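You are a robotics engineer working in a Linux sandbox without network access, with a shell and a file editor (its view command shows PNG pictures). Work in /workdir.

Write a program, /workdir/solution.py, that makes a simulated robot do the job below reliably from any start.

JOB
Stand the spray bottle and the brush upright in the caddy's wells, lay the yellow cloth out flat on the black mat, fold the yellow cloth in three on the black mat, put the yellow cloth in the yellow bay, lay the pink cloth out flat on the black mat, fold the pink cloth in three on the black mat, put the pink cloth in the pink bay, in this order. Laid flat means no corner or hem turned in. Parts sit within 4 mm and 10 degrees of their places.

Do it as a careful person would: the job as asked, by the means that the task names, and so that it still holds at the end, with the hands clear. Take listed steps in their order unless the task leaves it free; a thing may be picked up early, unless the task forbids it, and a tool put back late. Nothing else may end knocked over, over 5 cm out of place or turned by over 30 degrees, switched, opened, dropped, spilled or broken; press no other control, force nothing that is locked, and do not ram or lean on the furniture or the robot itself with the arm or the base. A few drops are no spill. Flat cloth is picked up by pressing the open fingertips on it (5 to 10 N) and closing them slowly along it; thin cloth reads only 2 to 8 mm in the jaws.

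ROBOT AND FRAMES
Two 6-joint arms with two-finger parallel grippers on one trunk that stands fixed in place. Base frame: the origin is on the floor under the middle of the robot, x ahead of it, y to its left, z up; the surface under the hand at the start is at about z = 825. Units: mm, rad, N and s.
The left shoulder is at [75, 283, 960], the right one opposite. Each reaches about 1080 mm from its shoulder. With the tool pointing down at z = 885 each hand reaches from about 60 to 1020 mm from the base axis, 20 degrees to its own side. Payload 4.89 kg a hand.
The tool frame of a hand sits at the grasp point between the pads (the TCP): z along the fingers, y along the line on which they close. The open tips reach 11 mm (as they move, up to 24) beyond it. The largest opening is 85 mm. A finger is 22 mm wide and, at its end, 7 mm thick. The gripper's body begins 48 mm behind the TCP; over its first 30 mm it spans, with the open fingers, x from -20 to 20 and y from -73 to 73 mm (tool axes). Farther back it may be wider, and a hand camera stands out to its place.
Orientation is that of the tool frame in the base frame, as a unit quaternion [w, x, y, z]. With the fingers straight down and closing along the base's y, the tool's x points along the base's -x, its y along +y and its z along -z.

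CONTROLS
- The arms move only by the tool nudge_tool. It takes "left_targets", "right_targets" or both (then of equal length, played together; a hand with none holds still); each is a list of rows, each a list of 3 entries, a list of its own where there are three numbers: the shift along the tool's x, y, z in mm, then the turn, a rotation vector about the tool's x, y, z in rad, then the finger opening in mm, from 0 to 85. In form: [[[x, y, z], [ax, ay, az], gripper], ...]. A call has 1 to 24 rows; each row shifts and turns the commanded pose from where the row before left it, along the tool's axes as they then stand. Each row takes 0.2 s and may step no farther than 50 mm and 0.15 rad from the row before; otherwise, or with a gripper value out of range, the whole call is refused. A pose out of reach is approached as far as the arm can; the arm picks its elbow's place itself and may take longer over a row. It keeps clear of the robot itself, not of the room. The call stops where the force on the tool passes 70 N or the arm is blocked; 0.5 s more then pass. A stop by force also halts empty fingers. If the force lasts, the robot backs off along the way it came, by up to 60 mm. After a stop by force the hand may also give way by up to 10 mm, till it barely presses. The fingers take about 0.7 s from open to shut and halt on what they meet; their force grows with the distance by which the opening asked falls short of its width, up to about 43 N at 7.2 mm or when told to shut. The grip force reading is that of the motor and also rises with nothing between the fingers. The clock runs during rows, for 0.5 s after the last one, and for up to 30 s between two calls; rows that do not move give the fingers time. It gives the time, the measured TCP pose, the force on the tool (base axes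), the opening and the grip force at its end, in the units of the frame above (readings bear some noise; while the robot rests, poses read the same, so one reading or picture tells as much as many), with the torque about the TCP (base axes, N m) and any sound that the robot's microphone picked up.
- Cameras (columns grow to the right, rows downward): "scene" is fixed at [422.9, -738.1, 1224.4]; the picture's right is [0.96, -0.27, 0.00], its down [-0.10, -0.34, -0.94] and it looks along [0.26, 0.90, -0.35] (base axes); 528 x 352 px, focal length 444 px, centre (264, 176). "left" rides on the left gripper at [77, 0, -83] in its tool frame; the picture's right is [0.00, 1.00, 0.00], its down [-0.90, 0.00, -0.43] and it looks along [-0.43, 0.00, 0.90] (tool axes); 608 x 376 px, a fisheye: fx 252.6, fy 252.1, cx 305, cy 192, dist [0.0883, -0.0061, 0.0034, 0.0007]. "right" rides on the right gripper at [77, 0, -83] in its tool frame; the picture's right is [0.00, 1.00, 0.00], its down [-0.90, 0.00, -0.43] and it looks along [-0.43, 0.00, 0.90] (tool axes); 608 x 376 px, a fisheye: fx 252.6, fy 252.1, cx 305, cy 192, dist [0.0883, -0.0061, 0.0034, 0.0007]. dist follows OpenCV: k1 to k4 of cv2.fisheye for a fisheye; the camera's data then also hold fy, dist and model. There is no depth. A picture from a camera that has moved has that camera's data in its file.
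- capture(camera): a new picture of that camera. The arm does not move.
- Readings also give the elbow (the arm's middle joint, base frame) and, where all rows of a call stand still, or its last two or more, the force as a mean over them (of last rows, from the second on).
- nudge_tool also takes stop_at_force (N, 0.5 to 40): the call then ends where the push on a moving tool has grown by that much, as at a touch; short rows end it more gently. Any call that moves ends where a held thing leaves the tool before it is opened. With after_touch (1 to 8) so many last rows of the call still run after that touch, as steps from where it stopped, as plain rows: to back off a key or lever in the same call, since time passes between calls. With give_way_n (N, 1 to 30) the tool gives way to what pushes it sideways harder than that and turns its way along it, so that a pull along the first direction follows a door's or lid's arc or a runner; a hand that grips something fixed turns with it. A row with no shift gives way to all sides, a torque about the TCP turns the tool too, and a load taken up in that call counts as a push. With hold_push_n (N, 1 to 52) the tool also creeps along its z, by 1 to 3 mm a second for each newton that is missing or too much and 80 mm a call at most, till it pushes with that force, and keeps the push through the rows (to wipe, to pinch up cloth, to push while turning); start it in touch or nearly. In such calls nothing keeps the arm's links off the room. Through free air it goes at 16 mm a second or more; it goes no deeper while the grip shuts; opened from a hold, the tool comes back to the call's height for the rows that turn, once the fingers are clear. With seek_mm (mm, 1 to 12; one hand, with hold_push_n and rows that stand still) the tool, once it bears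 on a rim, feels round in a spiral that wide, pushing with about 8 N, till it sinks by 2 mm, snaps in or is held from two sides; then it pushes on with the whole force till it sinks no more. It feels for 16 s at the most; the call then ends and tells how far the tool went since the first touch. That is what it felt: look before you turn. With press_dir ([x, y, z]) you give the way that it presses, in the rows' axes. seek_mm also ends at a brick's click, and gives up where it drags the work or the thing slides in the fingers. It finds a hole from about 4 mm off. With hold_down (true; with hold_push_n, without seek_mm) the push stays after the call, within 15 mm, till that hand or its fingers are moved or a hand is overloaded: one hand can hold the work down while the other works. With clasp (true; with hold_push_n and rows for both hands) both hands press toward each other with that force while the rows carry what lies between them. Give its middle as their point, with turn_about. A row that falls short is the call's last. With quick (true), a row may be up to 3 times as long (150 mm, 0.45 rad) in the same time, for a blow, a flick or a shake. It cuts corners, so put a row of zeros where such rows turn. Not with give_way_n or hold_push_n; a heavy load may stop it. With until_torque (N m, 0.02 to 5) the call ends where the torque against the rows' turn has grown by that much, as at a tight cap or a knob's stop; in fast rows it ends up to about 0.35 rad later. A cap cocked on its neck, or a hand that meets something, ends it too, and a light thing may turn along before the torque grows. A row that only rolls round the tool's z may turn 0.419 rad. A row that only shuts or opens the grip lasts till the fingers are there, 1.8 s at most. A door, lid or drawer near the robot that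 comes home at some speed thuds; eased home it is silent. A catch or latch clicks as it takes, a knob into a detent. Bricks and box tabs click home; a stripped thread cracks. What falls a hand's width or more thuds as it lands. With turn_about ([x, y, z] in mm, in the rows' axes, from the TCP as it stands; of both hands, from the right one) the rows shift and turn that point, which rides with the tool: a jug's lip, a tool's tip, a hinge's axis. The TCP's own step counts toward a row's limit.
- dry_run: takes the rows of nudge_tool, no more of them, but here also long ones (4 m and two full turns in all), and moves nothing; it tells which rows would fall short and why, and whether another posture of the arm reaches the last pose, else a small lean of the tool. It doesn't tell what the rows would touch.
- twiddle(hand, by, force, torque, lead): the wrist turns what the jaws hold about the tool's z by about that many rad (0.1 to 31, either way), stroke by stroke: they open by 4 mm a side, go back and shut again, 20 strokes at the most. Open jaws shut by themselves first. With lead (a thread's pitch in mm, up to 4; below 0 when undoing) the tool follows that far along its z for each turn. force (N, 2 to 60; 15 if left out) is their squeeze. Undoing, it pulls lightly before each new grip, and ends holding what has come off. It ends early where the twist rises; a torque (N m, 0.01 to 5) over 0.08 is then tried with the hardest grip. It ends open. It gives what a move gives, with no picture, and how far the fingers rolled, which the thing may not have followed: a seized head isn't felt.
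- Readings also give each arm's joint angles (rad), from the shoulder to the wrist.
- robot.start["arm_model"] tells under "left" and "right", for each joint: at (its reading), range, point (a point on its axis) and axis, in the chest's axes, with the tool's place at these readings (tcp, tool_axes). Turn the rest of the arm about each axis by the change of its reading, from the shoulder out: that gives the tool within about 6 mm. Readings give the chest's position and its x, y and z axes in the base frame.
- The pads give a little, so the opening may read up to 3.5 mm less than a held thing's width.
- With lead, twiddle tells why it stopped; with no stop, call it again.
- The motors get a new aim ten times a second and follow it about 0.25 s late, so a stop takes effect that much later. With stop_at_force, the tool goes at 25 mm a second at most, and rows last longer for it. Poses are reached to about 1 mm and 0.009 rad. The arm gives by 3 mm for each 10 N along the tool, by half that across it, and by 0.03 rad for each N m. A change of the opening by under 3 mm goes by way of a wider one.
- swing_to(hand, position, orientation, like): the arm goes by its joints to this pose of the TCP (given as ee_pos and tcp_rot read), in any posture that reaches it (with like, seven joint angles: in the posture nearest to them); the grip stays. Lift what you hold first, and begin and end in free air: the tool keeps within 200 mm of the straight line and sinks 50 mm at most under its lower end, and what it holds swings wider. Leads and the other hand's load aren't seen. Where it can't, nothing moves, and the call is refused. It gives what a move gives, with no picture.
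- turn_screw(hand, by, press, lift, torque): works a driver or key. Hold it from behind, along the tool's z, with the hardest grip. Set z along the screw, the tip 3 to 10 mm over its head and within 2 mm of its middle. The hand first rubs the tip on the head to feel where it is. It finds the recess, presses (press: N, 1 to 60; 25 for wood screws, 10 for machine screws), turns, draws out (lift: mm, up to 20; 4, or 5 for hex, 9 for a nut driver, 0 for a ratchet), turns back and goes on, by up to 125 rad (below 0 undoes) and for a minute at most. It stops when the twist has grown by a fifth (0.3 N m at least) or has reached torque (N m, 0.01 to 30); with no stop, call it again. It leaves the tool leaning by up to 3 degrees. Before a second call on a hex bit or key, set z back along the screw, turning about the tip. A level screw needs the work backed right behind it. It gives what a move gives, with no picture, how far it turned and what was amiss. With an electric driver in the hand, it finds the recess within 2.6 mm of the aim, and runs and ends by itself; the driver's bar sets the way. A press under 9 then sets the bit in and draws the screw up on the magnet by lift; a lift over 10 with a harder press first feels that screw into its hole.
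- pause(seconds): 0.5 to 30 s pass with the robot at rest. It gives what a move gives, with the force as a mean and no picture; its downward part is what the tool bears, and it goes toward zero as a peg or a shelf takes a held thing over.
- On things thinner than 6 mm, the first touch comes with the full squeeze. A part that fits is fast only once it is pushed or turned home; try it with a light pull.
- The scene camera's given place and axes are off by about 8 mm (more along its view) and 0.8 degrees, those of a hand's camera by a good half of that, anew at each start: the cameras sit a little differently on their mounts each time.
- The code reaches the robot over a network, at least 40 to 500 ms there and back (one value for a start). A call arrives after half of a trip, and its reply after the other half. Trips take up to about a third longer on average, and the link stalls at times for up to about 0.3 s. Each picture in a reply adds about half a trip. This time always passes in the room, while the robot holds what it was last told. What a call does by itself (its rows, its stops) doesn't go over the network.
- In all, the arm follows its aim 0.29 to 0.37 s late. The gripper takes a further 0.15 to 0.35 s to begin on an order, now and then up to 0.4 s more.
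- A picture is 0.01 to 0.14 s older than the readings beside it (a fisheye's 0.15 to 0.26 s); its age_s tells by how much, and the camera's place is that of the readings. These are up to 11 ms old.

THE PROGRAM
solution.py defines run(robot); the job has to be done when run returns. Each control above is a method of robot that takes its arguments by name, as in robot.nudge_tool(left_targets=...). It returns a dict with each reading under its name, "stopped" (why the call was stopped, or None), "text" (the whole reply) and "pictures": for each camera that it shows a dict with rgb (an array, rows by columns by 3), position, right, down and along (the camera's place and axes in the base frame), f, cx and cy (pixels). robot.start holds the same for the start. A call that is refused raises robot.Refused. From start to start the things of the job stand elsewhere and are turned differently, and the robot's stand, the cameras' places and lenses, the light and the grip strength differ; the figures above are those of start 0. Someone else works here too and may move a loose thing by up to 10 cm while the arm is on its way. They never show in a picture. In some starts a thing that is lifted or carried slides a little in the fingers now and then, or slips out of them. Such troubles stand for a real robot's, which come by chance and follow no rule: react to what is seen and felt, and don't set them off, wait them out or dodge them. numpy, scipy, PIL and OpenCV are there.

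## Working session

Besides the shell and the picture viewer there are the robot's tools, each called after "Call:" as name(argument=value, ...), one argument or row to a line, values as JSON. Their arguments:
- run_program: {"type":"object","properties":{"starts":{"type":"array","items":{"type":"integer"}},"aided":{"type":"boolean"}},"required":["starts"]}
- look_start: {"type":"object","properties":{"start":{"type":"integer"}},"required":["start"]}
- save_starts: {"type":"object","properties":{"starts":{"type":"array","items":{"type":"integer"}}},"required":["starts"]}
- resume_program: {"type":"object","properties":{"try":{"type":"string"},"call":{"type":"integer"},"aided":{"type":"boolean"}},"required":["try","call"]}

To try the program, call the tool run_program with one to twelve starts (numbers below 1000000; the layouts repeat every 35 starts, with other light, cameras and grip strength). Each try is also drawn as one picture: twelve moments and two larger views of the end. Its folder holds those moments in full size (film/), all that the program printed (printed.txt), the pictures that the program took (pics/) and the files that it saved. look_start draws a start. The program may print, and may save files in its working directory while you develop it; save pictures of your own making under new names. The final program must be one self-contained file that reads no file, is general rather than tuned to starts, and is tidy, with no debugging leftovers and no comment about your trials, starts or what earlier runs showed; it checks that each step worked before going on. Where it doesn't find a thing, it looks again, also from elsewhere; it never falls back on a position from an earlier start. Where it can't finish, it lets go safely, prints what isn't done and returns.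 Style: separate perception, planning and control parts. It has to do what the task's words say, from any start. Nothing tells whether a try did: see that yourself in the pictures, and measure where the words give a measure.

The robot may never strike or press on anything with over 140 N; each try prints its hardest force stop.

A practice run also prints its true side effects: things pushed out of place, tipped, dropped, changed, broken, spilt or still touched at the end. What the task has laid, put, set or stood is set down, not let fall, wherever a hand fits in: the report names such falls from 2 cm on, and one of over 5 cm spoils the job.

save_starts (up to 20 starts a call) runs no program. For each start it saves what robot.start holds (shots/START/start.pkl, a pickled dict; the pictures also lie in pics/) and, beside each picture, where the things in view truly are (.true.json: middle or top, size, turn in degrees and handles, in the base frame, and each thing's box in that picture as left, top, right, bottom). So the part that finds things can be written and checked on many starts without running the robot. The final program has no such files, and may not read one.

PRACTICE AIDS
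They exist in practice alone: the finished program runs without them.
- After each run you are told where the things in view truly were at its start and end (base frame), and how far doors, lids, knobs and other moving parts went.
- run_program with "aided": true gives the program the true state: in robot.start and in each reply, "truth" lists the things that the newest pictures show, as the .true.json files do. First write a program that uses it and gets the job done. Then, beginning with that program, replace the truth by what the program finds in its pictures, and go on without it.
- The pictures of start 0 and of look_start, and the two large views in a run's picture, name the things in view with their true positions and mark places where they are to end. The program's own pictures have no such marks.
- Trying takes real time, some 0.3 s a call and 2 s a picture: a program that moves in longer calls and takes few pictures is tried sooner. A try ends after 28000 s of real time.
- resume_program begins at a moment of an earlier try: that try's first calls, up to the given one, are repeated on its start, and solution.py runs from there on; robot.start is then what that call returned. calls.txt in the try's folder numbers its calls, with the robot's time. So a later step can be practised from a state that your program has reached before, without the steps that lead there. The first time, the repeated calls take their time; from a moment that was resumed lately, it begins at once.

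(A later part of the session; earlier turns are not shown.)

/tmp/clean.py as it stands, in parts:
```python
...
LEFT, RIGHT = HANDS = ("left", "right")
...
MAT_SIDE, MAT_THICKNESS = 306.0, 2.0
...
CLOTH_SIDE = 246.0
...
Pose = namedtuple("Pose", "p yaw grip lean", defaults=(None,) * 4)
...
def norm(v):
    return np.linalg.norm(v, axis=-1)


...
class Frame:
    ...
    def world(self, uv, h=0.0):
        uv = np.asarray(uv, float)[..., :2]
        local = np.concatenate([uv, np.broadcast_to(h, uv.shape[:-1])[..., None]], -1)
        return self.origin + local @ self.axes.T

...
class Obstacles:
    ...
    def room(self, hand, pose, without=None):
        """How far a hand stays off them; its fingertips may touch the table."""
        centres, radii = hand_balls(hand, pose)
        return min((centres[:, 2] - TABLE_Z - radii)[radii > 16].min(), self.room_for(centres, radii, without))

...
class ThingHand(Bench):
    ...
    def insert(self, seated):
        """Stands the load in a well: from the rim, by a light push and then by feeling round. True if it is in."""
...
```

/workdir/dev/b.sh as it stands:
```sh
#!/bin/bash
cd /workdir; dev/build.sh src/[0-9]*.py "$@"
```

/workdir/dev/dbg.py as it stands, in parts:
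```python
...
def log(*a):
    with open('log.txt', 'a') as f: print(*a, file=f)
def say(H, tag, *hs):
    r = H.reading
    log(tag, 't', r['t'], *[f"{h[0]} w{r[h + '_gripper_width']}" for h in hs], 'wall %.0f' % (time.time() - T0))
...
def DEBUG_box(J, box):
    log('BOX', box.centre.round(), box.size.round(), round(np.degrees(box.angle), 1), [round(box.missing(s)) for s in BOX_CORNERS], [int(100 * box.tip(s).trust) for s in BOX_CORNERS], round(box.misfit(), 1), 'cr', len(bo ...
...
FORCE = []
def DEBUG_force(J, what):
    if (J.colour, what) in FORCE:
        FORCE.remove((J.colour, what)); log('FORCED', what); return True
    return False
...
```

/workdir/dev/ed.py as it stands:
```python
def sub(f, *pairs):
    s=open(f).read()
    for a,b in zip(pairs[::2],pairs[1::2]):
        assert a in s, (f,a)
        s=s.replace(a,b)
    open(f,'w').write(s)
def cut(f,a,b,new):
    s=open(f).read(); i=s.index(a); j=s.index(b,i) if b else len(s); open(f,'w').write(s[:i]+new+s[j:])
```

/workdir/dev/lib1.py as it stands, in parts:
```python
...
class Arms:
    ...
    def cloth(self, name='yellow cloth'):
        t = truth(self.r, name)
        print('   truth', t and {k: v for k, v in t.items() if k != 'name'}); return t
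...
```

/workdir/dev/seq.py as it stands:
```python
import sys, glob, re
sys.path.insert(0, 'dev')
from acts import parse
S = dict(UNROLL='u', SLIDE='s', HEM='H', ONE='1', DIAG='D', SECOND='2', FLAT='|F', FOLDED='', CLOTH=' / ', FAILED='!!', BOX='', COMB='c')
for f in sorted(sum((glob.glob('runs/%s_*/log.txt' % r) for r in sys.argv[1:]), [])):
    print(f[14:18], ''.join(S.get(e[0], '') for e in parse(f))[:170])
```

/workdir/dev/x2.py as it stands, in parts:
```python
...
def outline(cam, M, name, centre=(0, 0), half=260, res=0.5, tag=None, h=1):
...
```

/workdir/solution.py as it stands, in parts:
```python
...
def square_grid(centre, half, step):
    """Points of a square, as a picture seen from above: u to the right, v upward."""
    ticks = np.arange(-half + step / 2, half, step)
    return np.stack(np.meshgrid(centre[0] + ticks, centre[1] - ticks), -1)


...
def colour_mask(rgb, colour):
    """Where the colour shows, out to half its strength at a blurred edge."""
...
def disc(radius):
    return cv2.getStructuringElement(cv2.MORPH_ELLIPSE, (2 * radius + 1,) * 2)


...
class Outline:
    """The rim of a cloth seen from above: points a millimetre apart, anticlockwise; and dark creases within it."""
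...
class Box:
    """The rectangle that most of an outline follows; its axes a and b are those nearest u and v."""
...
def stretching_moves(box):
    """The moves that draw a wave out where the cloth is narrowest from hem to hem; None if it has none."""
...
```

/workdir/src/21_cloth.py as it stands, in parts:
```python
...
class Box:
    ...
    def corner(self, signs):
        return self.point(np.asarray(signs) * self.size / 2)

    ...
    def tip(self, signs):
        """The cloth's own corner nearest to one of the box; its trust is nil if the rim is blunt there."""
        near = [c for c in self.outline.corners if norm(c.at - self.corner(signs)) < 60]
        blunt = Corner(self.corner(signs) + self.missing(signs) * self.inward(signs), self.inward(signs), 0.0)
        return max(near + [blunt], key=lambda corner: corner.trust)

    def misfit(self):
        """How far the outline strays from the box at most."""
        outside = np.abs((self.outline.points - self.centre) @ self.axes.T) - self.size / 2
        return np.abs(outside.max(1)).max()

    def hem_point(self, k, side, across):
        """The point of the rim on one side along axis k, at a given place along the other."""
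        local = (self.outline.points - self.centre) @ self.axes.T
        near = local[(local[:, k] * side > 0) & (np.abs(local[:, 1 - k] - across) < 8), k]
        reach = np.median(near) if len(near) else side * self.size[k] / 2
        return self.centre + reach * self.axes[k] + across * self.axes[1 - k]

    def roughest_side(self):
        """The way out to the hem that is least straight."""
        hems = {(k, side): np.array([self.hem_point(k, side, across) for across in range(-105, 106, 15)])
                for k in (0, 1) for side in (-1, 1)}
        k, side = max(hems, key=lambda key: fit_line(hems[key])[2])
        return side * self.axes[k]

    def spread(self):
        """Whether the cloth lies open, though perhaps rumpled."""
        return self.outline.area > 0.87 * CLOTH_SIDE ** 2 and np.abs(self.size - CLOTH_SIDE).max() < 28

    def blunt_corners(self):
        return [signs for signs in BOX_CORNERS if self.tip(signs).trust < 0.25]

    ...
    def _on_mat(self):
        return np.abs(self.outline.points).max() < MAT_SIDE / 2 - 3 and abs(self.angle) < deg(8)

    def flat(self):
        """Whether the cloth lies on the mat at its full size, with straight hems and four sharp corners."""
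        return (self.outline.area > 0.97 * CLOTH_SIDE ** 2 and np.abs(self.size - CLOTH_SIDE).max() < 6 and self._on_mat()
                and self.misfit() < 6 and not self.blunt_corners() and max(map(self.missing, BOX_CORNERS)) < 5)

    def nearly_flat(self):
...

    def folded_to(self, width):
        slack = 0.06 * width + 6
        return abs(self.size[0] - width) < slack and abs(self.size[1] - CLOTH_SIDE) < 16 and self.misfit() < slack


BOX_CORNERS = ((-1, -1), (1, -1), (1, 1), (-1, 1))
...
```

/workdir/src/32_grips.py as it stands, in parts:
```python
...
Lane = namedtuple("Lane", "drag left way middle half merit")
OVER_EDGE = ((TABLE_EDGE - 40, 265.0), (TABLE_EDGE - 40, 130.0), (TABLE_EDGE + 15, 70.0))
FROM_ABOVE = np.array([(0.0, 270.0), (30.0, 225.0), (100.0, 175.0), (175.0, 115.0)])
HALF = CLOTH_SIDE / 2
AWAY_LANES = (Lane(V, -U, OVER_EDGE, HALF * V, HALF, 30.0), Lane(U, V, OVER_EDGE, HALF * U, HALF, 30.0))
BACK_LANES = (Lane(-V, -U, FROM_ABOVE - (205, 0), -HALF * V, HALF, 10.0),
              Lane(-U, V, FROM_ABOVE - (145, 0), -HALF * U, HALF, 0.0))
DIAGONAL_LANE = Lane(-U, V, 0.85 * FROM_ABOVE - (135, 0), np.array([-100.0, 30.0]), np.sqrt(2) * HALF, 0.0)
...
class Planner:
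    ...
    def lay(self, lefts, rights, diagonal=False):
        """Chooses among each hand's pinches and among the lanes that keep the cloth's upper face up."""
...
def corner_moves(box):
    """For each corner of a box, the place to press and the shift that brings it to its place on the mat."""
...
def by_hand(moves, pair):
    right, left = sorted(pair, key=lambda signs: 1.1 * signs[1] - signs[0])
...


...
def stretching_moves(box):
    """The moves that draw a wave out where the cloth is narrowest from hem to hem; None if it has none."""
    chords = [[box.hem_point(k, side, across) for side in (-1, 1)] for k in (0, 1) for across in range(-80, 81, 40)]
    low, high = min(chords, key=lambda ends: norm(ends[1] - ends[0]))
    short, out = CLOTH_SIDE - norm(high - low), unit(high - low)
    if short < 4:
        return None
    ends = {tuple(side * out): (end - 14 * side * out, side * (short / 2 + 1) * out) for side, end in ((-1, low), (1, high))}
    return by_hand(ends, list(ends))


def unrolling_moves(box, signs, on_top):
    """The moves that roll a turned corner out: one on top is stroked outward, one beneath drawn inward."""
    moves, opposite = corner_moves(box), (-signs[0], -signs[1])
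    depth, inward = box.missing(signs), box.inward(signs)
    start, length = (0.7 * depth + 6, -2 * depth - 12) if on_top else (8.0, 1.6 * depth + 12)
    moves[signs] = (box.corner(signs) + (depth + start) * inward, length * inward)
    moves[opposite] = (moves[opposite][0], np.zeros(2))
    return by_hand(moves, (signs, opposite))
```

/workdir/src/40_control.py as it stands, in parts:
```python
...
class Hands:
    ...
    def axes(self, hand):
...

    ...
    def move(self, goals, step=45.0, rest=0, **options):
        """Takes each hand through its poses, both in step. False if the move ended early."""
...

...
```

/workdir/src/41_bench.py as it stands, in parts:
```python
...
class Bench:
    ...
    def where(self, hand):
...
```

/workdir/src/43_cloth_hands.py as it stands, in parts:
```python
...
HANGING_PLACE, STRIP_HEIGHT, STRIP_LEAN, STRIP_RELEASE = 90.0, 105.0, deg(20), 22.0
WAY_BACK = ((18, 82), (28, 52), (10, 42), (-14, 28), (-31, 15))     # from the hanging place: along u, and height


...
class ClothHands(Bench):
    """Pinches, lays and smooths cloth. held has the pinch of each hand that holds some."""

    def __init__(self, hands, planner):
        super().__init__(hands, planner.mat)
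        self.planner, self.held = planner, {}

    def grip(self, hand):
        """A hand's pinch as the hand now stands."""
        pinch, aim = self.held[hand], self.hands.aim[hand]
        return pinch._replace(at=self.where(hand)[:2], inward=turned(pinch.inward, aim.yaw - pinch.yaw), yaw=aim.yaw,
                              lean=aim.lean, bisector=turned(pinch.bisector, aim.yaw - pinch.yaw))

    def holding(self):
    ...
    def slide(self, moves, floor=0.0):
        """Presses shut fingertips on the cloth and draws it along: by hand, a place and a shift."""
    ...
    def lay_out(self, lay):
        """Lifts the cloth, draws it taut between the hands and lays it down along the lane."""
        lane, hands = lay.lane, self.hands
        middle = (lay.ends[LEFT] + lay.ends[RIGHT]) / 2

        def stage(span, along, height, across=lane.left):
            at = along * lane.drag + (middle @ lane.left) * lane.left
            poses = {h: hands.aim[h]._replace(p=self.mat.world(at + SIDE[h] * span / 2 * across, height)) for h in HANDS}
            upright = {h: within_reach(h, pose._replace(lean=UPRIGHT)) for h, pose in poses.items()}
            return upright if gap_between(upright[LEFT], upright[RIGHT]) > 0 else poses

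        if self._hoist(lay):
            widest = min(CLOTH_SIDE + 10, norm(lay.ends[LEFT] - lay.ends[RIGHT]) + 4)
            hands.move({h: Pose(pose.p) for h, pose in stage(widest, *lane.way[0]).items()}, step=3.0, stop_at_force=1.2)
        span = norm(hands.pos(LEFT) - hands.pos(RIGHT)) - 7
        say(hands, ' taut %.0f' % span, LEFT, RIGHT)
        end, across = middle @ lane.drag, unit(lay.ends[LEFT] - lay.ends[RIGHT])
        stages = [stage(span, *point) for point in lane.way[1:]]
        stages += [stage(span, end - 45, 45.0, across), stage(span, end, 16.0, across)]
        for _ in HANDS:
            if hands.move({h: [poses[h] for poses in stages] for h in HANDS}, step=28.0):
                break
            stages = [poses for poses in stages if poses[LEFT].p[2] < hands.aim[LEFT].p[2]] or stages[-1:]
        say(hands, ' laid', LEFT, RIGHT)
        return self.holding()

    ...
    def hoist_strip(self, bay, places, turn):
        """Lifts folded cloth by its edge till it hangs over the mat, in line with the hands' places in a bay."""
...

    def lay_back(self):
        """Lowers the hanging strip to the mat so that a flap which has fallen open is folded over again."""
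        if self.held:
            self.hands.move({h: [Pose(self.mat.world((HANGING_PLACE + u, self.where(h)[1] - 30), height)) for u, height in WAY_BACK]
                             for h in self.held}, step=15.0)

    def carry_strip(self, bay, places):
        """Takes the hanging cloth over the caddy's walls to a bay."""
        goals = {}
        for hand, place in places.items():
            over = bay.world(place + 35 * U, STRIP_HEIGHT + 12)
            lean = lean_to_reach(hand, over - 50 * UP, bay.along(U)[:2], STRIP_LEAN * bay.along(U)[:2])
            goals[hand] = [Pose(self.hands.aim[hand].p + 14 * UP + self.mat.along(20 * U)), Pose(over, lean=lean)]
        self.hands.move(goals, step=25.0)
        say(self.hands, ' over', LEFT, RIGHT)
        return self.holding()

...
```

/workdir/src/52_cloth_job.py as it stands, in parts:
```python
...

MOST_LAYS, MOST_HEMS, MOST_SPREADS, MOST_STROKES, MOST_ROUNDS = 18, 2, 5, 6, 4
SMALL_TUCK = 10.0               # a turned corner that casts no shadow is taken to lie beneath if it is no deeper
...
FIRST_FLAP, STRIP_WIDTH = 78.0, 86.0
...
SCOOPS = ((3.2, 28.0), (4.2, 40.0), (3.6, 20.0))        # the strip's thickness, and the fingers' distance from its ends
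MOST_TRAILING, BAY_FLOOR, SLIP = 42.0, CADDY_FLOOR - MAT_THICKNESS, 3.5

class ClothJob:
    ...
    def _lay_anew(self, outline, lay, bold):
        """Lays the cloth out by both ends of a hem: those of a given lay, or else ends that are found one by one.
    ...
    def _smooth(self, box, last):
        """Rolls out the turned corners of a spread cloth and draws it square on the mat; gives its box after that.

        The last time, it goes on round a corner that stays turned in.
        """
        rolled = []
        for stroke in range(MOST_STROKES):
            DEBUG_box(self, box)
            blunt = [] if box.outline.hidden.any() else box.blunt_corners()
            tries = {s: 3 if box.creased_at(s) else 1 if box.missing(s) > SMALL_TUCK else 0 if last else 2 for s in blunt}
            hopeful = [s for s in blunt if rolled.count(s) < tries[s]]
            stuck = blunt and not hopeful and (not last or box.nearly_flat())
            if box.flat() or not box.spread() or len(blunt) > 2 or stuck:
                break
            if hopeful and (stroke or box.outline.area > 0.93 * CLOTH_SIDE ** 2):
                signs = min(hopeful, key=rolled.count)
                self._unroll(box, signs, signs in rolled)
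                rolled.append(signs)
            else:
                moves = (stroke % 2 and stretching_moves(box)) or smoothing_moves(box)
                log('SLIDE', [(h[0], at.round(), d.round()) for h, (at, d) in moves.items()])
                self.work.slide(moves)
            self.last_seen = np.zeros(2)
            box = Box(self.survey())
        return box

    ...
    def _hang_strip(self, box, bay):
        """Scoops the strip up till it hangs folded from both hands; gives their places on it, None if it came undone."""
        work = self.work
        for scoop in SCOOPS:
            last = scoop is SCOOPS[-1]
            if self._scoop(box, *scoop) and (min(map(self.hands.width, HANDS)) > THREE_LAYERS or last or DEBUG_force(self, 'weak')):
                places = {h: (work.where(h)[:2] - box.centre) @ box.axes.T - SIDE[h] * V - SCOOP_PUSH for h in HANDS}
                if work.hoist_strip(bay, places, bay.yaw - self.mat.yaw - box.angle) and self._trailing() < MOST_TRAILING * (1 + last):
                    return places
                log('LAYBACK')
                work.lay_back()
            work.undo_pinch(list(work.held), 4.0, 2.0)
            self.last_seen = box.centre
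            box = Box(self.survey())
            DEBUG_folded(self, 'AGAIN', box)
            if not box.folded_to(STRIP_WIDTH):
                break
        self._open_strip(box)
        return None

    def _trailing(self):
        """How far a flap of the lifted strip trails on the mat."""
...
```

View /tmp/a.png

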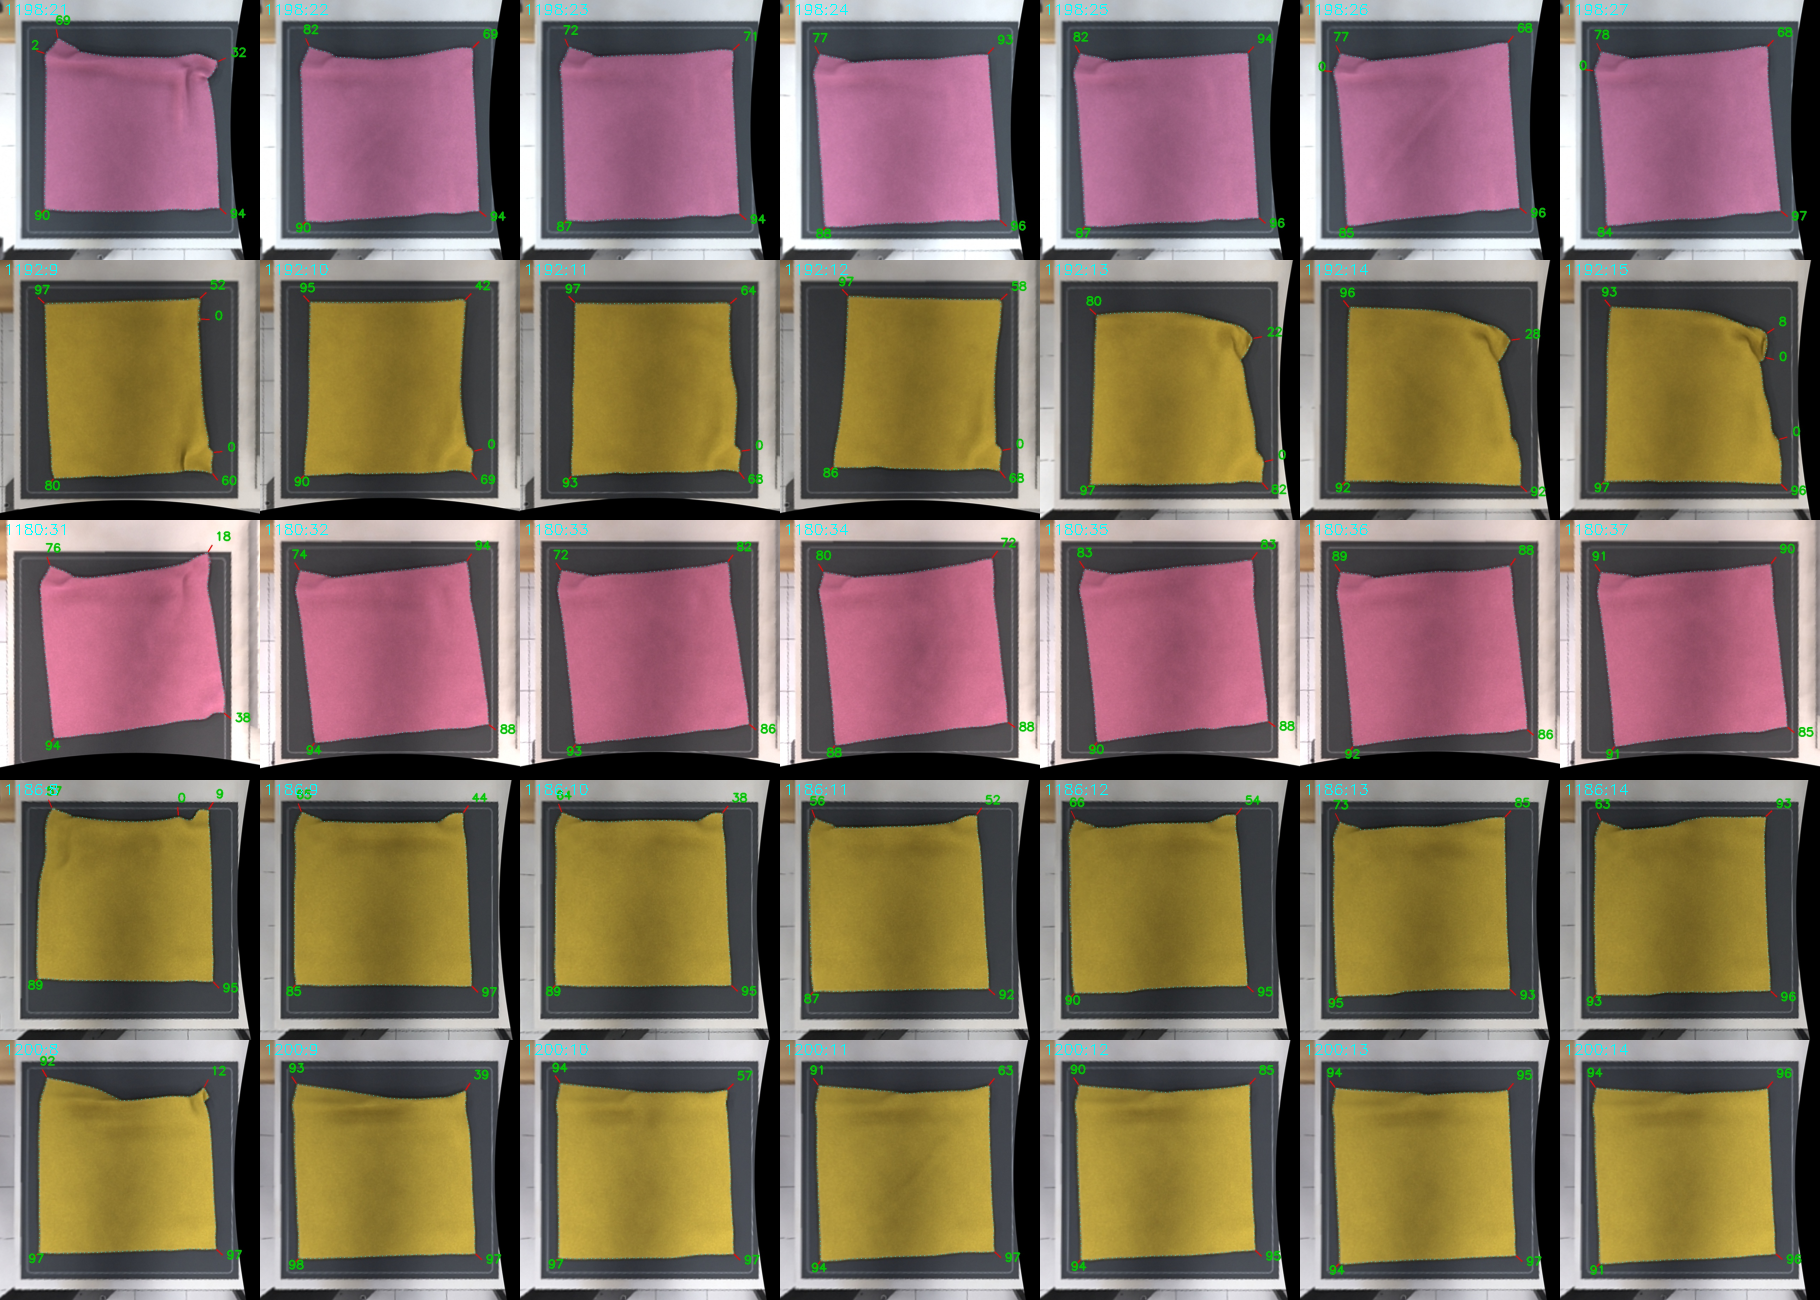

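```bash
cd /workdir && cp -r src old/src11 && cat dev/ed.py && grep -n "CADDY_SIZE\s*=\|CADDY_SIZE,\|TABLE_EDGE\s*=\|TABLE_EDGE,.*=" src/*.py && python3 - <<'E'
import sys; sys.path.insert(0,'dev')
from ed import *
f='src/21_cloth.py'
sub(f,'''    def roughest_side(self):''','''    def narrowest(self, k):
        """The two points between which the cloth is narrowest from hem to hem along axis k."""
        chords = [[self.hem_point(k, side, across) for side in (-1, 1)] for across in range(-80, 81, 40)]
        return min(chords, key=lambda ends: norm(ends[1] - ends[0]))

    def roughness(self):
        """How far the cloth is from a full square, in millimetres."""
        return CLOTH_SIDE - self.outline.area / CLOTH_SIDE + self.misfit()

    def roughest_side(self):''',
'''        return (self.outline.area > 0.97 * CLOTH_SIDE ** 2 and np.abs(self.size - CLOTH_SIDE).max() < 6 and self._on_mat()
                and self.misfit() < 6 and not self.blunt_corners() and max(map(self.missing, BOX_CORNERS)) < 5)
''','''        share = self.outline.area / CLOTH_SIDE ** 2
        play = 9.0 if share > 0.99 else 6.0         # cloth that shows all its area may lie a little askew
        return (share > 0.97 and np.abs(self.size - CLOTH_SIDE).max() < play and self._on_mat() and self.misfit() < play
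                and not self.blunt_corners() and max(map(self.missing, BOX_CORNERS)) < play - 1)
''',
'''    def folded_to(self, width):
        slack = 0.06 * width + 6
''','''    def folded_to(self, width, play=6.0):
        slack = 0.06 * width + play
''')
f='src/32_grips.py'
sub(f,'''    chords = [[box.hem_point(k, side, across) for side in (-1, 1)] for k in (0, 1) for across in range(-80, 81, 40)]
    low, high = min(chords, key=lambda ends: norm(ends[1] - ends[0]))
''','''    low, high = min(map(box.narrowest, (0, 1)), key=lambda ends: norm(ends[1] - ends[0]))
''',
'''def unrolling_moves(''','''def drawing_moves(box, leading):
    """The moves that draw the cloth back from the hem that led its way, to roll that out from beneath.

    None if that hem is not short, or if the mat leaves no room.
    """
    k = np.argmax(np.abs(box.axes @ leading))
    side = -int(np.sign(box.axes[k] @ leading))
    back, (low, high) = side * box.axes[k], box.narrowest(k)
    short, pair = CLOTH_SIDE - norm(high - low), [signs for signs in BOX_CORNERS if signs[k] == side]
    length = min(2 * short + 6, MAT_SIDE / 2 - box.centre @ back - box.size[k] / 2)
    if short < 9 or length < short + 8 or set(pair) & set(box.blunt_corners()):
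        return None
    moves = {s: (at, shift + (length + (box.corner(s) - box.tip(s).at - shift) @ back) * back)
             for s, (at, shift) in corner_moves(box).items()}
    return by_hand(moves, pair)


def unrolling_moves(''',
'''AWAY_LANES = (Lane(V, -U, OVER_EDGE, HALF * V, HALF, 30.0), Lane(U, V, OVER_EDGE, HALF * U, HALF, 30.0))
BACK_LANES = (Lane(-V, -U, FROM_ABOVE - (205, 0), -HALF * V, HALF, 10.0),
              Lane(-U, V, FROM_ABOVE - (145, 0), -HALF * U, HALF, 0.0))''',
'''AWAY_LANES = (Lane(V, -U, OVER_EDGE, (HALF + 12) * V, HALF, 30.0), Lane(U, V, OVER_EDGE, (HALF + 12) * U, HALF, 30.0))
BACK_LANES = (Lane(-V, -U, FROM_ABOVE - (205, 0), -(HALF + 8) * V, HALF, 10.0),
              Lane(-U, V, FROM_ABOVE - (145, 0), -(HALF + 8) * U, HALF, 0.0))''')
f='src/43_cloth_hands.py'
sub(f,'''WAY_BACK = ((18, 82), (28, 52), (10, 42), (-14, 28), (-31, 15))     # from the hanging place: along u, and height
''','''LANDING = ((-45.0, 45.0), (0.0, 16.0))      # of a hem: along its lane from where it ends, and height
''',
'''        stages += [stage(span, end - 45, 45.0, across), stage(span, end, 16.0, across)]
''','''        stages += [stage(span, end + along, height, across) for along, height in LANDING]
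''')
cut(f,'    def lay_back(self):','    def carry_strip','''    def lay_back(self, trailing_by):
        """Lowers the hanging strip to the mat so that a flap which has fallen open is folded over again."""
        end = min(17.0 - trailing_by, -31.0)
        way = ((18, 82), (28, 52), (10, 42), (0.45 * end, 30), (end, 15))       # along u, and height
        if self.held:
            self.hands.move({h: [Pose(self.mat.world((HANGING_PLACE + u, self.where(h)[1] - 30), height)) for u, height in way]
                             for h in self.held}, step=15.0)

''')
f='src/52_cloth_job.py'
sub(f,'MOST_LAYS, MOST_HEMS, MOST_SPREADS, MOST_STROKES, MOST_ROUNDS = 18, 2, 5, 6, 4','MOST_LAYS, MOST_HEMS, MOST_SPREADS, MOST_STROKES, MOST_ROUNDS = 18, 2, 4, 11, 4',
'MOST_TRAILING, BAY_FLOOR, SLIP = 42.0,','MOST_TRAILING, BAY_FLOOR, SLIP = 33.0,',
'''                if work.hoist_strip(bay, places, bay.yaw - self.mat.yaw - box.angle) and self._trailing() < MOST_TRAILING * (1 + last):
                    return places
                log('LAYBACK')
                work.lay_back()
''','''                held = work.hoist_strip(bay, places, bay.yaw - self.mat.yaw - box.angle)
                trailing_by = self._trailing() if held else 0.0
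                if held and trailing_by < MOST_TRAILING * (1 + last):
                    return places
                log('LAYBACK')
                work.lay_back(trailing_by)
''',
'''            if not box.folded_to(STRIP_WIDTH):
                break
''','''            if not box.folded_to(STRIP_WIDTH, 15.0):
                break
''',
'''        rolled = []
        for stroke in range(MOST_STROKES):
            DEBUG_box(self, box)
''','''        rolled, draws, roughness = [], 0, []
        for stroke in range(MOST_STROKES):
            DEBUG_box(self, box)
            roughness.append(box.roughness())
            stalled = stroke > 5 and min(roughness[-3:]) > min(roughness[:-3]) - 3
''',
'''            if box.flat() or not box.spread() or len(blunt) > 2 or stuck:
                break
            if hopeful and (stroke or box.outline.area > 0.93 * CLOTH_SIDE ** 2):
''','''            if (box.flat() and (box.misfit() < 6 or stroke > 1)) or not box.spread() or len(blunt) > 2 or stuck or stalled:
                break
            drawing = draws < 2 and self.work.leading is not None and drawing_moves(box, self.work.leading)
            if drawing:
                log('DRAW', [(h[0], at.round(), d.round()) for h, (at, d) in drawing.items()])
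                self.work.slide(drawing)
                draws += 1
            elif hopeful and (stroke or box.outline.area > 0.93 * CLOTH_SIDE ** 2):
''')
f='src/43_cloth_hands.py'
sub(f,'''    """Pinches, lays and smooths cloth. held has the pinch of each hand that holds some."""
''','''    """Pinches, lays and smooths cloth.

    held has the pinch of each hand that holds some, and leading the way in which the cloth was last laid.
    """
''','self.planner, self.held = planner, {}','self.planner, self.held, self.leading = planner, {}, None',
'''        lane, hands = lay.lane, self.hands
        middle = (lay.ends[LEFT]''','''        lane, hands, self.leading = lay.lane, self.hands, lay.lane.drag
        middle = (lay.ends[LEFT]''')
E
cat dev/acts.py; grep -n "CADDY_SIZE" src/1*.py src/22*.py | head -3
```

```text
def sub(f, *pairs):
    s=open(f).read()
    for a,b in zip(pairs[::2],pairs[1::2]):
        assert a in s, (f,a)
        s=s.replace(a,b)
    open(f,'w').write(s)
def cut(f,a,b,new):
    s=open(f).read(); i=s.index(a); j=s.index(b,i) if b else len(s); open(f,'w').write(s[:i]+new+s[j:])
src/10_geometry.py:19:TABLE_EDGE = -165.0             # on the mat's two sides toward the robot, from its middle
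src/10_geometry.py:21:CADDY_SIZE, CADDY_FLOOR = np.array([244.0, 338.0]), 4.0
import re, glob, sys, numpy as np
def parse(f):
    ev = []; k = 0
    for l in open(f):
        l = l.replace('np.float64', '').replace('array', '')
        if l.startswith('view'): k = int(l.split()[1]); ev.append(('view', k))
        elif l.startswith('BOX'):
            g = re.findall(r'\[([^\]]*)\]', l); num = lambda s: np.array([float(x) for x in s.replace(',', ' ').split()])
            m = re.search(r'\] ([\d.]+) cr (\d+) A ([\d.]+)', l)
            if m: ev.append(('BOX', dict(k=k, c=num(g[0]), size=num(g[1]), miss=num(g[2]), trust=num(g[3]), misfit=float(m[1]), cr=int(m[2]), A=float(m[3]), line=l)))
        elif re.match('COMB|UNROLL|SLIDE|HEM|ONE|DIAG|SECOND|FLAT|FOLDED|CLOTH|FAILED', l): ev.append((l.split()[0], l))
    return ev
C = ((-1, -1), (1, -1), (1, 1), (-1, 1))
if __name__ == '__main__':
    rows = []
    for f in sorted(glob.glob('runs/01[6-9]_*/log.txt') + glob.glob('runs/02*/log.txt')):
        ev = [e for e in parse(f) if e[0] != 'view']
        for i, e in enumerate(ev[:-1]):
            if e[0] == 'UNROLL' and ev[i - 1][0] == 'BOX':
                s = eval(re.search(r'\(.*\)', e[1])[0]); j = C.index(s); b = ev[i - 1][1]; a = ev[i + 1][1] if ev[i + 1][0] == 'BOX' else None
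                top = 'True' in e[1]
                rows.append((top, bool(a and a['trust'][j] >= 45), f[5:8] + f[14:18], b['k'], j, int(b['miss'][j]), int(b['trust'][j]), a and (a['k'], int(a['miss'][j]), int(a['trust'][j]))))
    for top in (False, True):
        R = [r for r in rows if r[0] == top]; print('top', top, len(R), sum(r[1] for r in R))
        for ok in (True, False): print('  ', ok, ' '.join('%s:%d/%d m%d t%d>%s;' % (*r[2:7], r[7] and '%d,%d' % r[7][1:]) for r in R if r[1] == ok))
    import pickle; pickle.dump(rows, open('/tmp/unroll.pkl', 'wb'))
src/10_geometry.py:21:CADDY_SIZE, CADDY_FLOOR = np.array([244.0, 338.0]), 4.0
```

```bash
cd /workdir && cat > dev/e18.py <<'E'
MOST_SECONDS = 1250.0
def DEBUG_setup():
    both, one = ('yellow', 'pink') if VAR % 2 else ('pink', 'yellow')
    FORCE.extend([(both, 'flap left'), (both, 'flap right'), (both, 'weak'), (one, 'flap ' + HANDS[VAR // 2 % 2]), (one, 'weak')])
    FORCE.extend([('yellow', 'relay'), ('pink', 'relay')])
    log('PLAN', FORCE)
_lf = ClothJob.lay_flat
def _lay_flat(self):
    box = _lf(self)
    if self.hands.reading['t'] < (520 if self.colour == 'yellow' else 880) and DEBUG_force(self, 'relay'):
        say(self.hands, 'FLAT extra'); self._lay_anew(box.outline, None, False); box = _lf(self)
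    return box
ClothJob.lay_flat = _lay_flat
LANDINGS = {'base': ((-45.0, 45.0), (0.0, 16.0)), 'mild': ((-41.0, 50.0), (4.0, 28.0), (-2.0, 16.0)), 'strong': ((-33.0, 58.0), (12.0, 38.0), (-4.0, 16.0))}
_lo, _count = ClothHands.lay_out, [0]
def _lay_out(self, lay):
    global LANDING
    name = 'base'
    if lay.lane is not DIAGONAL_LANE:
        _count[0] += 1; name = ('mild', 'strong', 'base', 'strong', 'mild')[(VAR + _count[0]) % 5]; log('LANDING', name)
    LANDING = LANDINGS[name]
    return _lo(self, lay)
ClothHands.lay_out = _lay_out
E
sed -i "s/'COMB|UNROLL/'DRAW|COMB|UNROLL/" dev/acts.py; sed -i "s/COMB='c')/COMB='c', DRAW='d')/" dev/seq.py; cat dev/smooth.py | head -30
dev/b.sh dev/{dbg,e18}.py && (python3 dev/fake.py 3 1 & python3 dev/fake.py 11 2; wait) | tail -5; grep -c . /tmp/f3/log.txt; grep "DRAW\|LANDING\|FAILED\|DONE\|END\|LAYB" /tmp/f3/log.txt /tmp/f11/log.txt | cut -c1-170
```

```text
import glob,re,sys
for d in sorted(sum((glob.glob('runs/%s_*'%r) for r in sys.argv[1:]),[])):
    L=open(d+'/log.txt').read().split('\n'); cur=[]; n=a=0; fresh=False
    for l in L:
        if l.startswith('view'): n=int(l.split()[1]); a=float(l.split()[3])/246**2; fresh=True
        m=re.match(r'BOX \[(.*?)\] \[(.*?)\] (\S+) \[(.*?)\] \[(.*?)\] (\S+) cr (\d+) A (\S+)',l)
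        if m:
            if not cur: first=n
            cur.append('%.0f/%.0f%s'%(float(m[8])*100,float(m[6]),'b'*sum(int(t)<25 for t in m[5].split(',')))); fresh=False
        elif cur and l[:4] in('SLID','UNRO','COMB'): cur[-1]+=' '+l[0].lower()
        elif cur and l[:3] in ('FLA','HEM','ONE','FAI'):
            if fresh: cur.append('%.0f'%(a*100))
            if l[:3]!='FLA' or len(cur)>4 or 'None' not in l: print(d[5:8]+d[-4:]+':%d-%d'%(first,n),' '.join(cur),'->',l[:3], '' if l[:3]!='FLA' else l[5:12])
            cur=[]
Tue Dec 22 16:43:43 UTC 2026
Both things stand in their wells and both cloths lie folded in their bays.
['3', '1'] calls 318 t 674 [array([ -59.3, -143.9,    0. ]), array([  59.9, -143.7,    0. ])] []
Both things stand in their wells and both cloths lie folded in their bays.
['11', '2'] calls 315 t 672 [array([ -60.4, -143.6,    0. ]), array([  59.6, -144. ,    0. ])] []
241
/tmp/f3/log.txt:LANDING base
/tmp/f3/log.txt:LANDING strong
/tmp/f3/log.txt:LANDING mild
/tmp/f3/log.txt:LANDING mild
/tmp/f3/log.txt:DONE yellow t 380.1999999999999 wall 19
/tmp/f3/log.txt:LANDING strong
/tmp/f3/log.txt:LANDING base
/tmp/f3/log.txt:LANDING strong
/tmp/f3/log.txt:LANDING mild
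/tmp/f3/log.txt:DONE pink t 662.699999999999 wall 28
/tmp/f3/log.txt:END t 673.7999999999989 wall 29
/tmp/f11/log.txt:LANDING strong
/tmp/f11/log.txt:LANDING mild
/tmp/f11/log.txt:LANDING mild
/tmp/f11/log.txt:LANDING strong
/tmp/f11/log.txt:DONE yellow t 379.1999999999998 wall 21
/tmp/f11/log.txt:LANDING base
/tmp/f11/log.txt:LANDING strong
/tmp/f11/log.txt:LANDING mild
/tmp/f11/log.txt:LANDING mild
/tmp/f11/log.txt:DONE pink t 661.1999999999989 wall 30
/tmp/f11/log.txt:END t 672.2999999999988 wall 31
```

```bash
cd /workdir && sed -i "s/('SLID','UNRO','COMB')/('SLID','UNRO','COMB','DRAW')/" dev/smooth.py && cat > /tmp/t.py <<'E'
exec(open('/workdir/solution.py').read())
import os; os.chdir('/tmp')
def outline_of(run,k,colour):
    im=cv2.imread('/workdir/runs/%s_start%s/top_%02d.jpg'%(run[:3],run[3:],k))[...,::-1].copy()
    m=cv2.morphologyEx(colour_mask(im,colour).astype(np.uint8),cv2.MORPH_OPEN,disc(2))
    rim=max(cv2.findContours(m,cv2.RETR_EXTERNAL,cv2.CHAIN_APPROX_NONE)[0],key=cv2.contourArea)
    grid=square_grid((0,0),270,0.5); cols,rows=rim[:,0].T
    points = gaussian_filter1d(grid[rows, cols], 1.5, axis=0, mode="wrap")
    length = np.r_[0, np.cumsum(norm(np.diff(points, axis=0)))]; even=np.arange(0,length[-1],1.0)
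    points = np.stack([np.interp(even, length, points[:, k]) for k in (0, 1)], 1)
    return Outline(points,np.zeros(len(points),bool),np.zeros((0,2)))
for run,k,c,d in (('0231198',21,'pink',V),('0231198',23,'pink',V),('0231192',9,'yellow',U),('0221180',31,'pink',V),('0231200',8,'yellow',V),('0231200',15,'yellow',-V)):
    b=Box(outline_of(run,k,c)); print(run,k,b.centre.round(),b.size.round(),round(b.roughness()),b.blunt_corners(),drawing_moves(b,d), stretching_moves(b) is not None)
E
python3 /tmp/t.py
```

```text
0231198 21 [ 2. -5.] [242. 218.] 57 [] None True
0231198 23 [-1. -9.] [242. 230.] 33 [] {'left': (array([-105.23, -114.57]), array([ -1.59, -31.67])), 'right': (array([ 114.27, -103.82]), array([  2.1 , -33.16]))} True
0231192 9 [-7.  3.] [218. 245.] 40 [] None True
0221180 31 [ 2. -1.] [243. 219.] 50 [(1, 1)] {'left': (array([ -95.4 , -111.24]), array([ -0.82, -42.91])), 'right': (array([120.23, -75.29]), array([  5.22, -52.45]))} True
0231200 8 [-6.  1.] [245. 232.] 45 [(1, 1)] None True
0231200 15 [14. -6.] [247. 231.] 30 [(1, -1)] {'left': (array([-91.02, 103.25]), array([-2.95, 40.54])), 'right': (array([134.55,  86.02]), array([-5.58, 43.87]))} True
```

```bash
cd /workdir && python3 - <<'E'
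import sys; sys.path.insert(0,'dev')
from ed import *
sub('src/32_grips.py','length = min(2 * short + 6, MAT_SIDE / 2 - box.centre','length = min(2 * short + 6, MAT_SIDE / 2 + 4 - box.centre')
E
dev/b.sh dev/{dbg,e18}.py && python3 /tmp/t.py | cut -c1-200
```

```text
0231198 21 [ 2. -5.] [242. 218.] 57 [] {'left': (array([-106.15, -100.21]), array([ -2.58, -46.51])), 'right': (array([114.01, -96.34]), array([  0.62, -48.27]))} True
0231198 23 [-1. -9.] [242. 230.] 33 [] {'left': (array([-105.23, -114.57]), array([ -1.42, -35.67])), 'right': (array([ 114.27, -103.82]), array([  2.26, -37.16]))} True
0231192 9 [-7.  3.] [218. 245.] 40 [] {'left': (array([-106.73,  110.07]), array([-44.06,  -2.32])), 'right': (array([ -96.86, -110.36]), array([-43.68,  -5.02]))} True
0221180 31 [ 2. -1.] [243. 219.] 50 [(1, 1)] {'left': (array([ -95.4 , -111.24]), array([ -0.35, -46.88])), 'right': (array([120.23, -75.29]), array([  5.7 , -56.42]))} True
0231200 8 [-6.  1.] [245. 232.] 45 [(1, 1)] {'left': (array([-115.65, -104.64]), array([  1.3 , -43.54])), 'right': (array([109.64, -97.29]), array([ -0.67, -46.09]))} True
0231200 15 [14. -6.] [247. 231.] 30 [(1, -1)] {'left': (array([-91.02, 103.25]), array([-2.95, 40.54])), 'right': (array([134.55,  86.02]), array([-5.58, 43.87]))} True
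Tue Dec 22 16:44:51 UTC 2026
```

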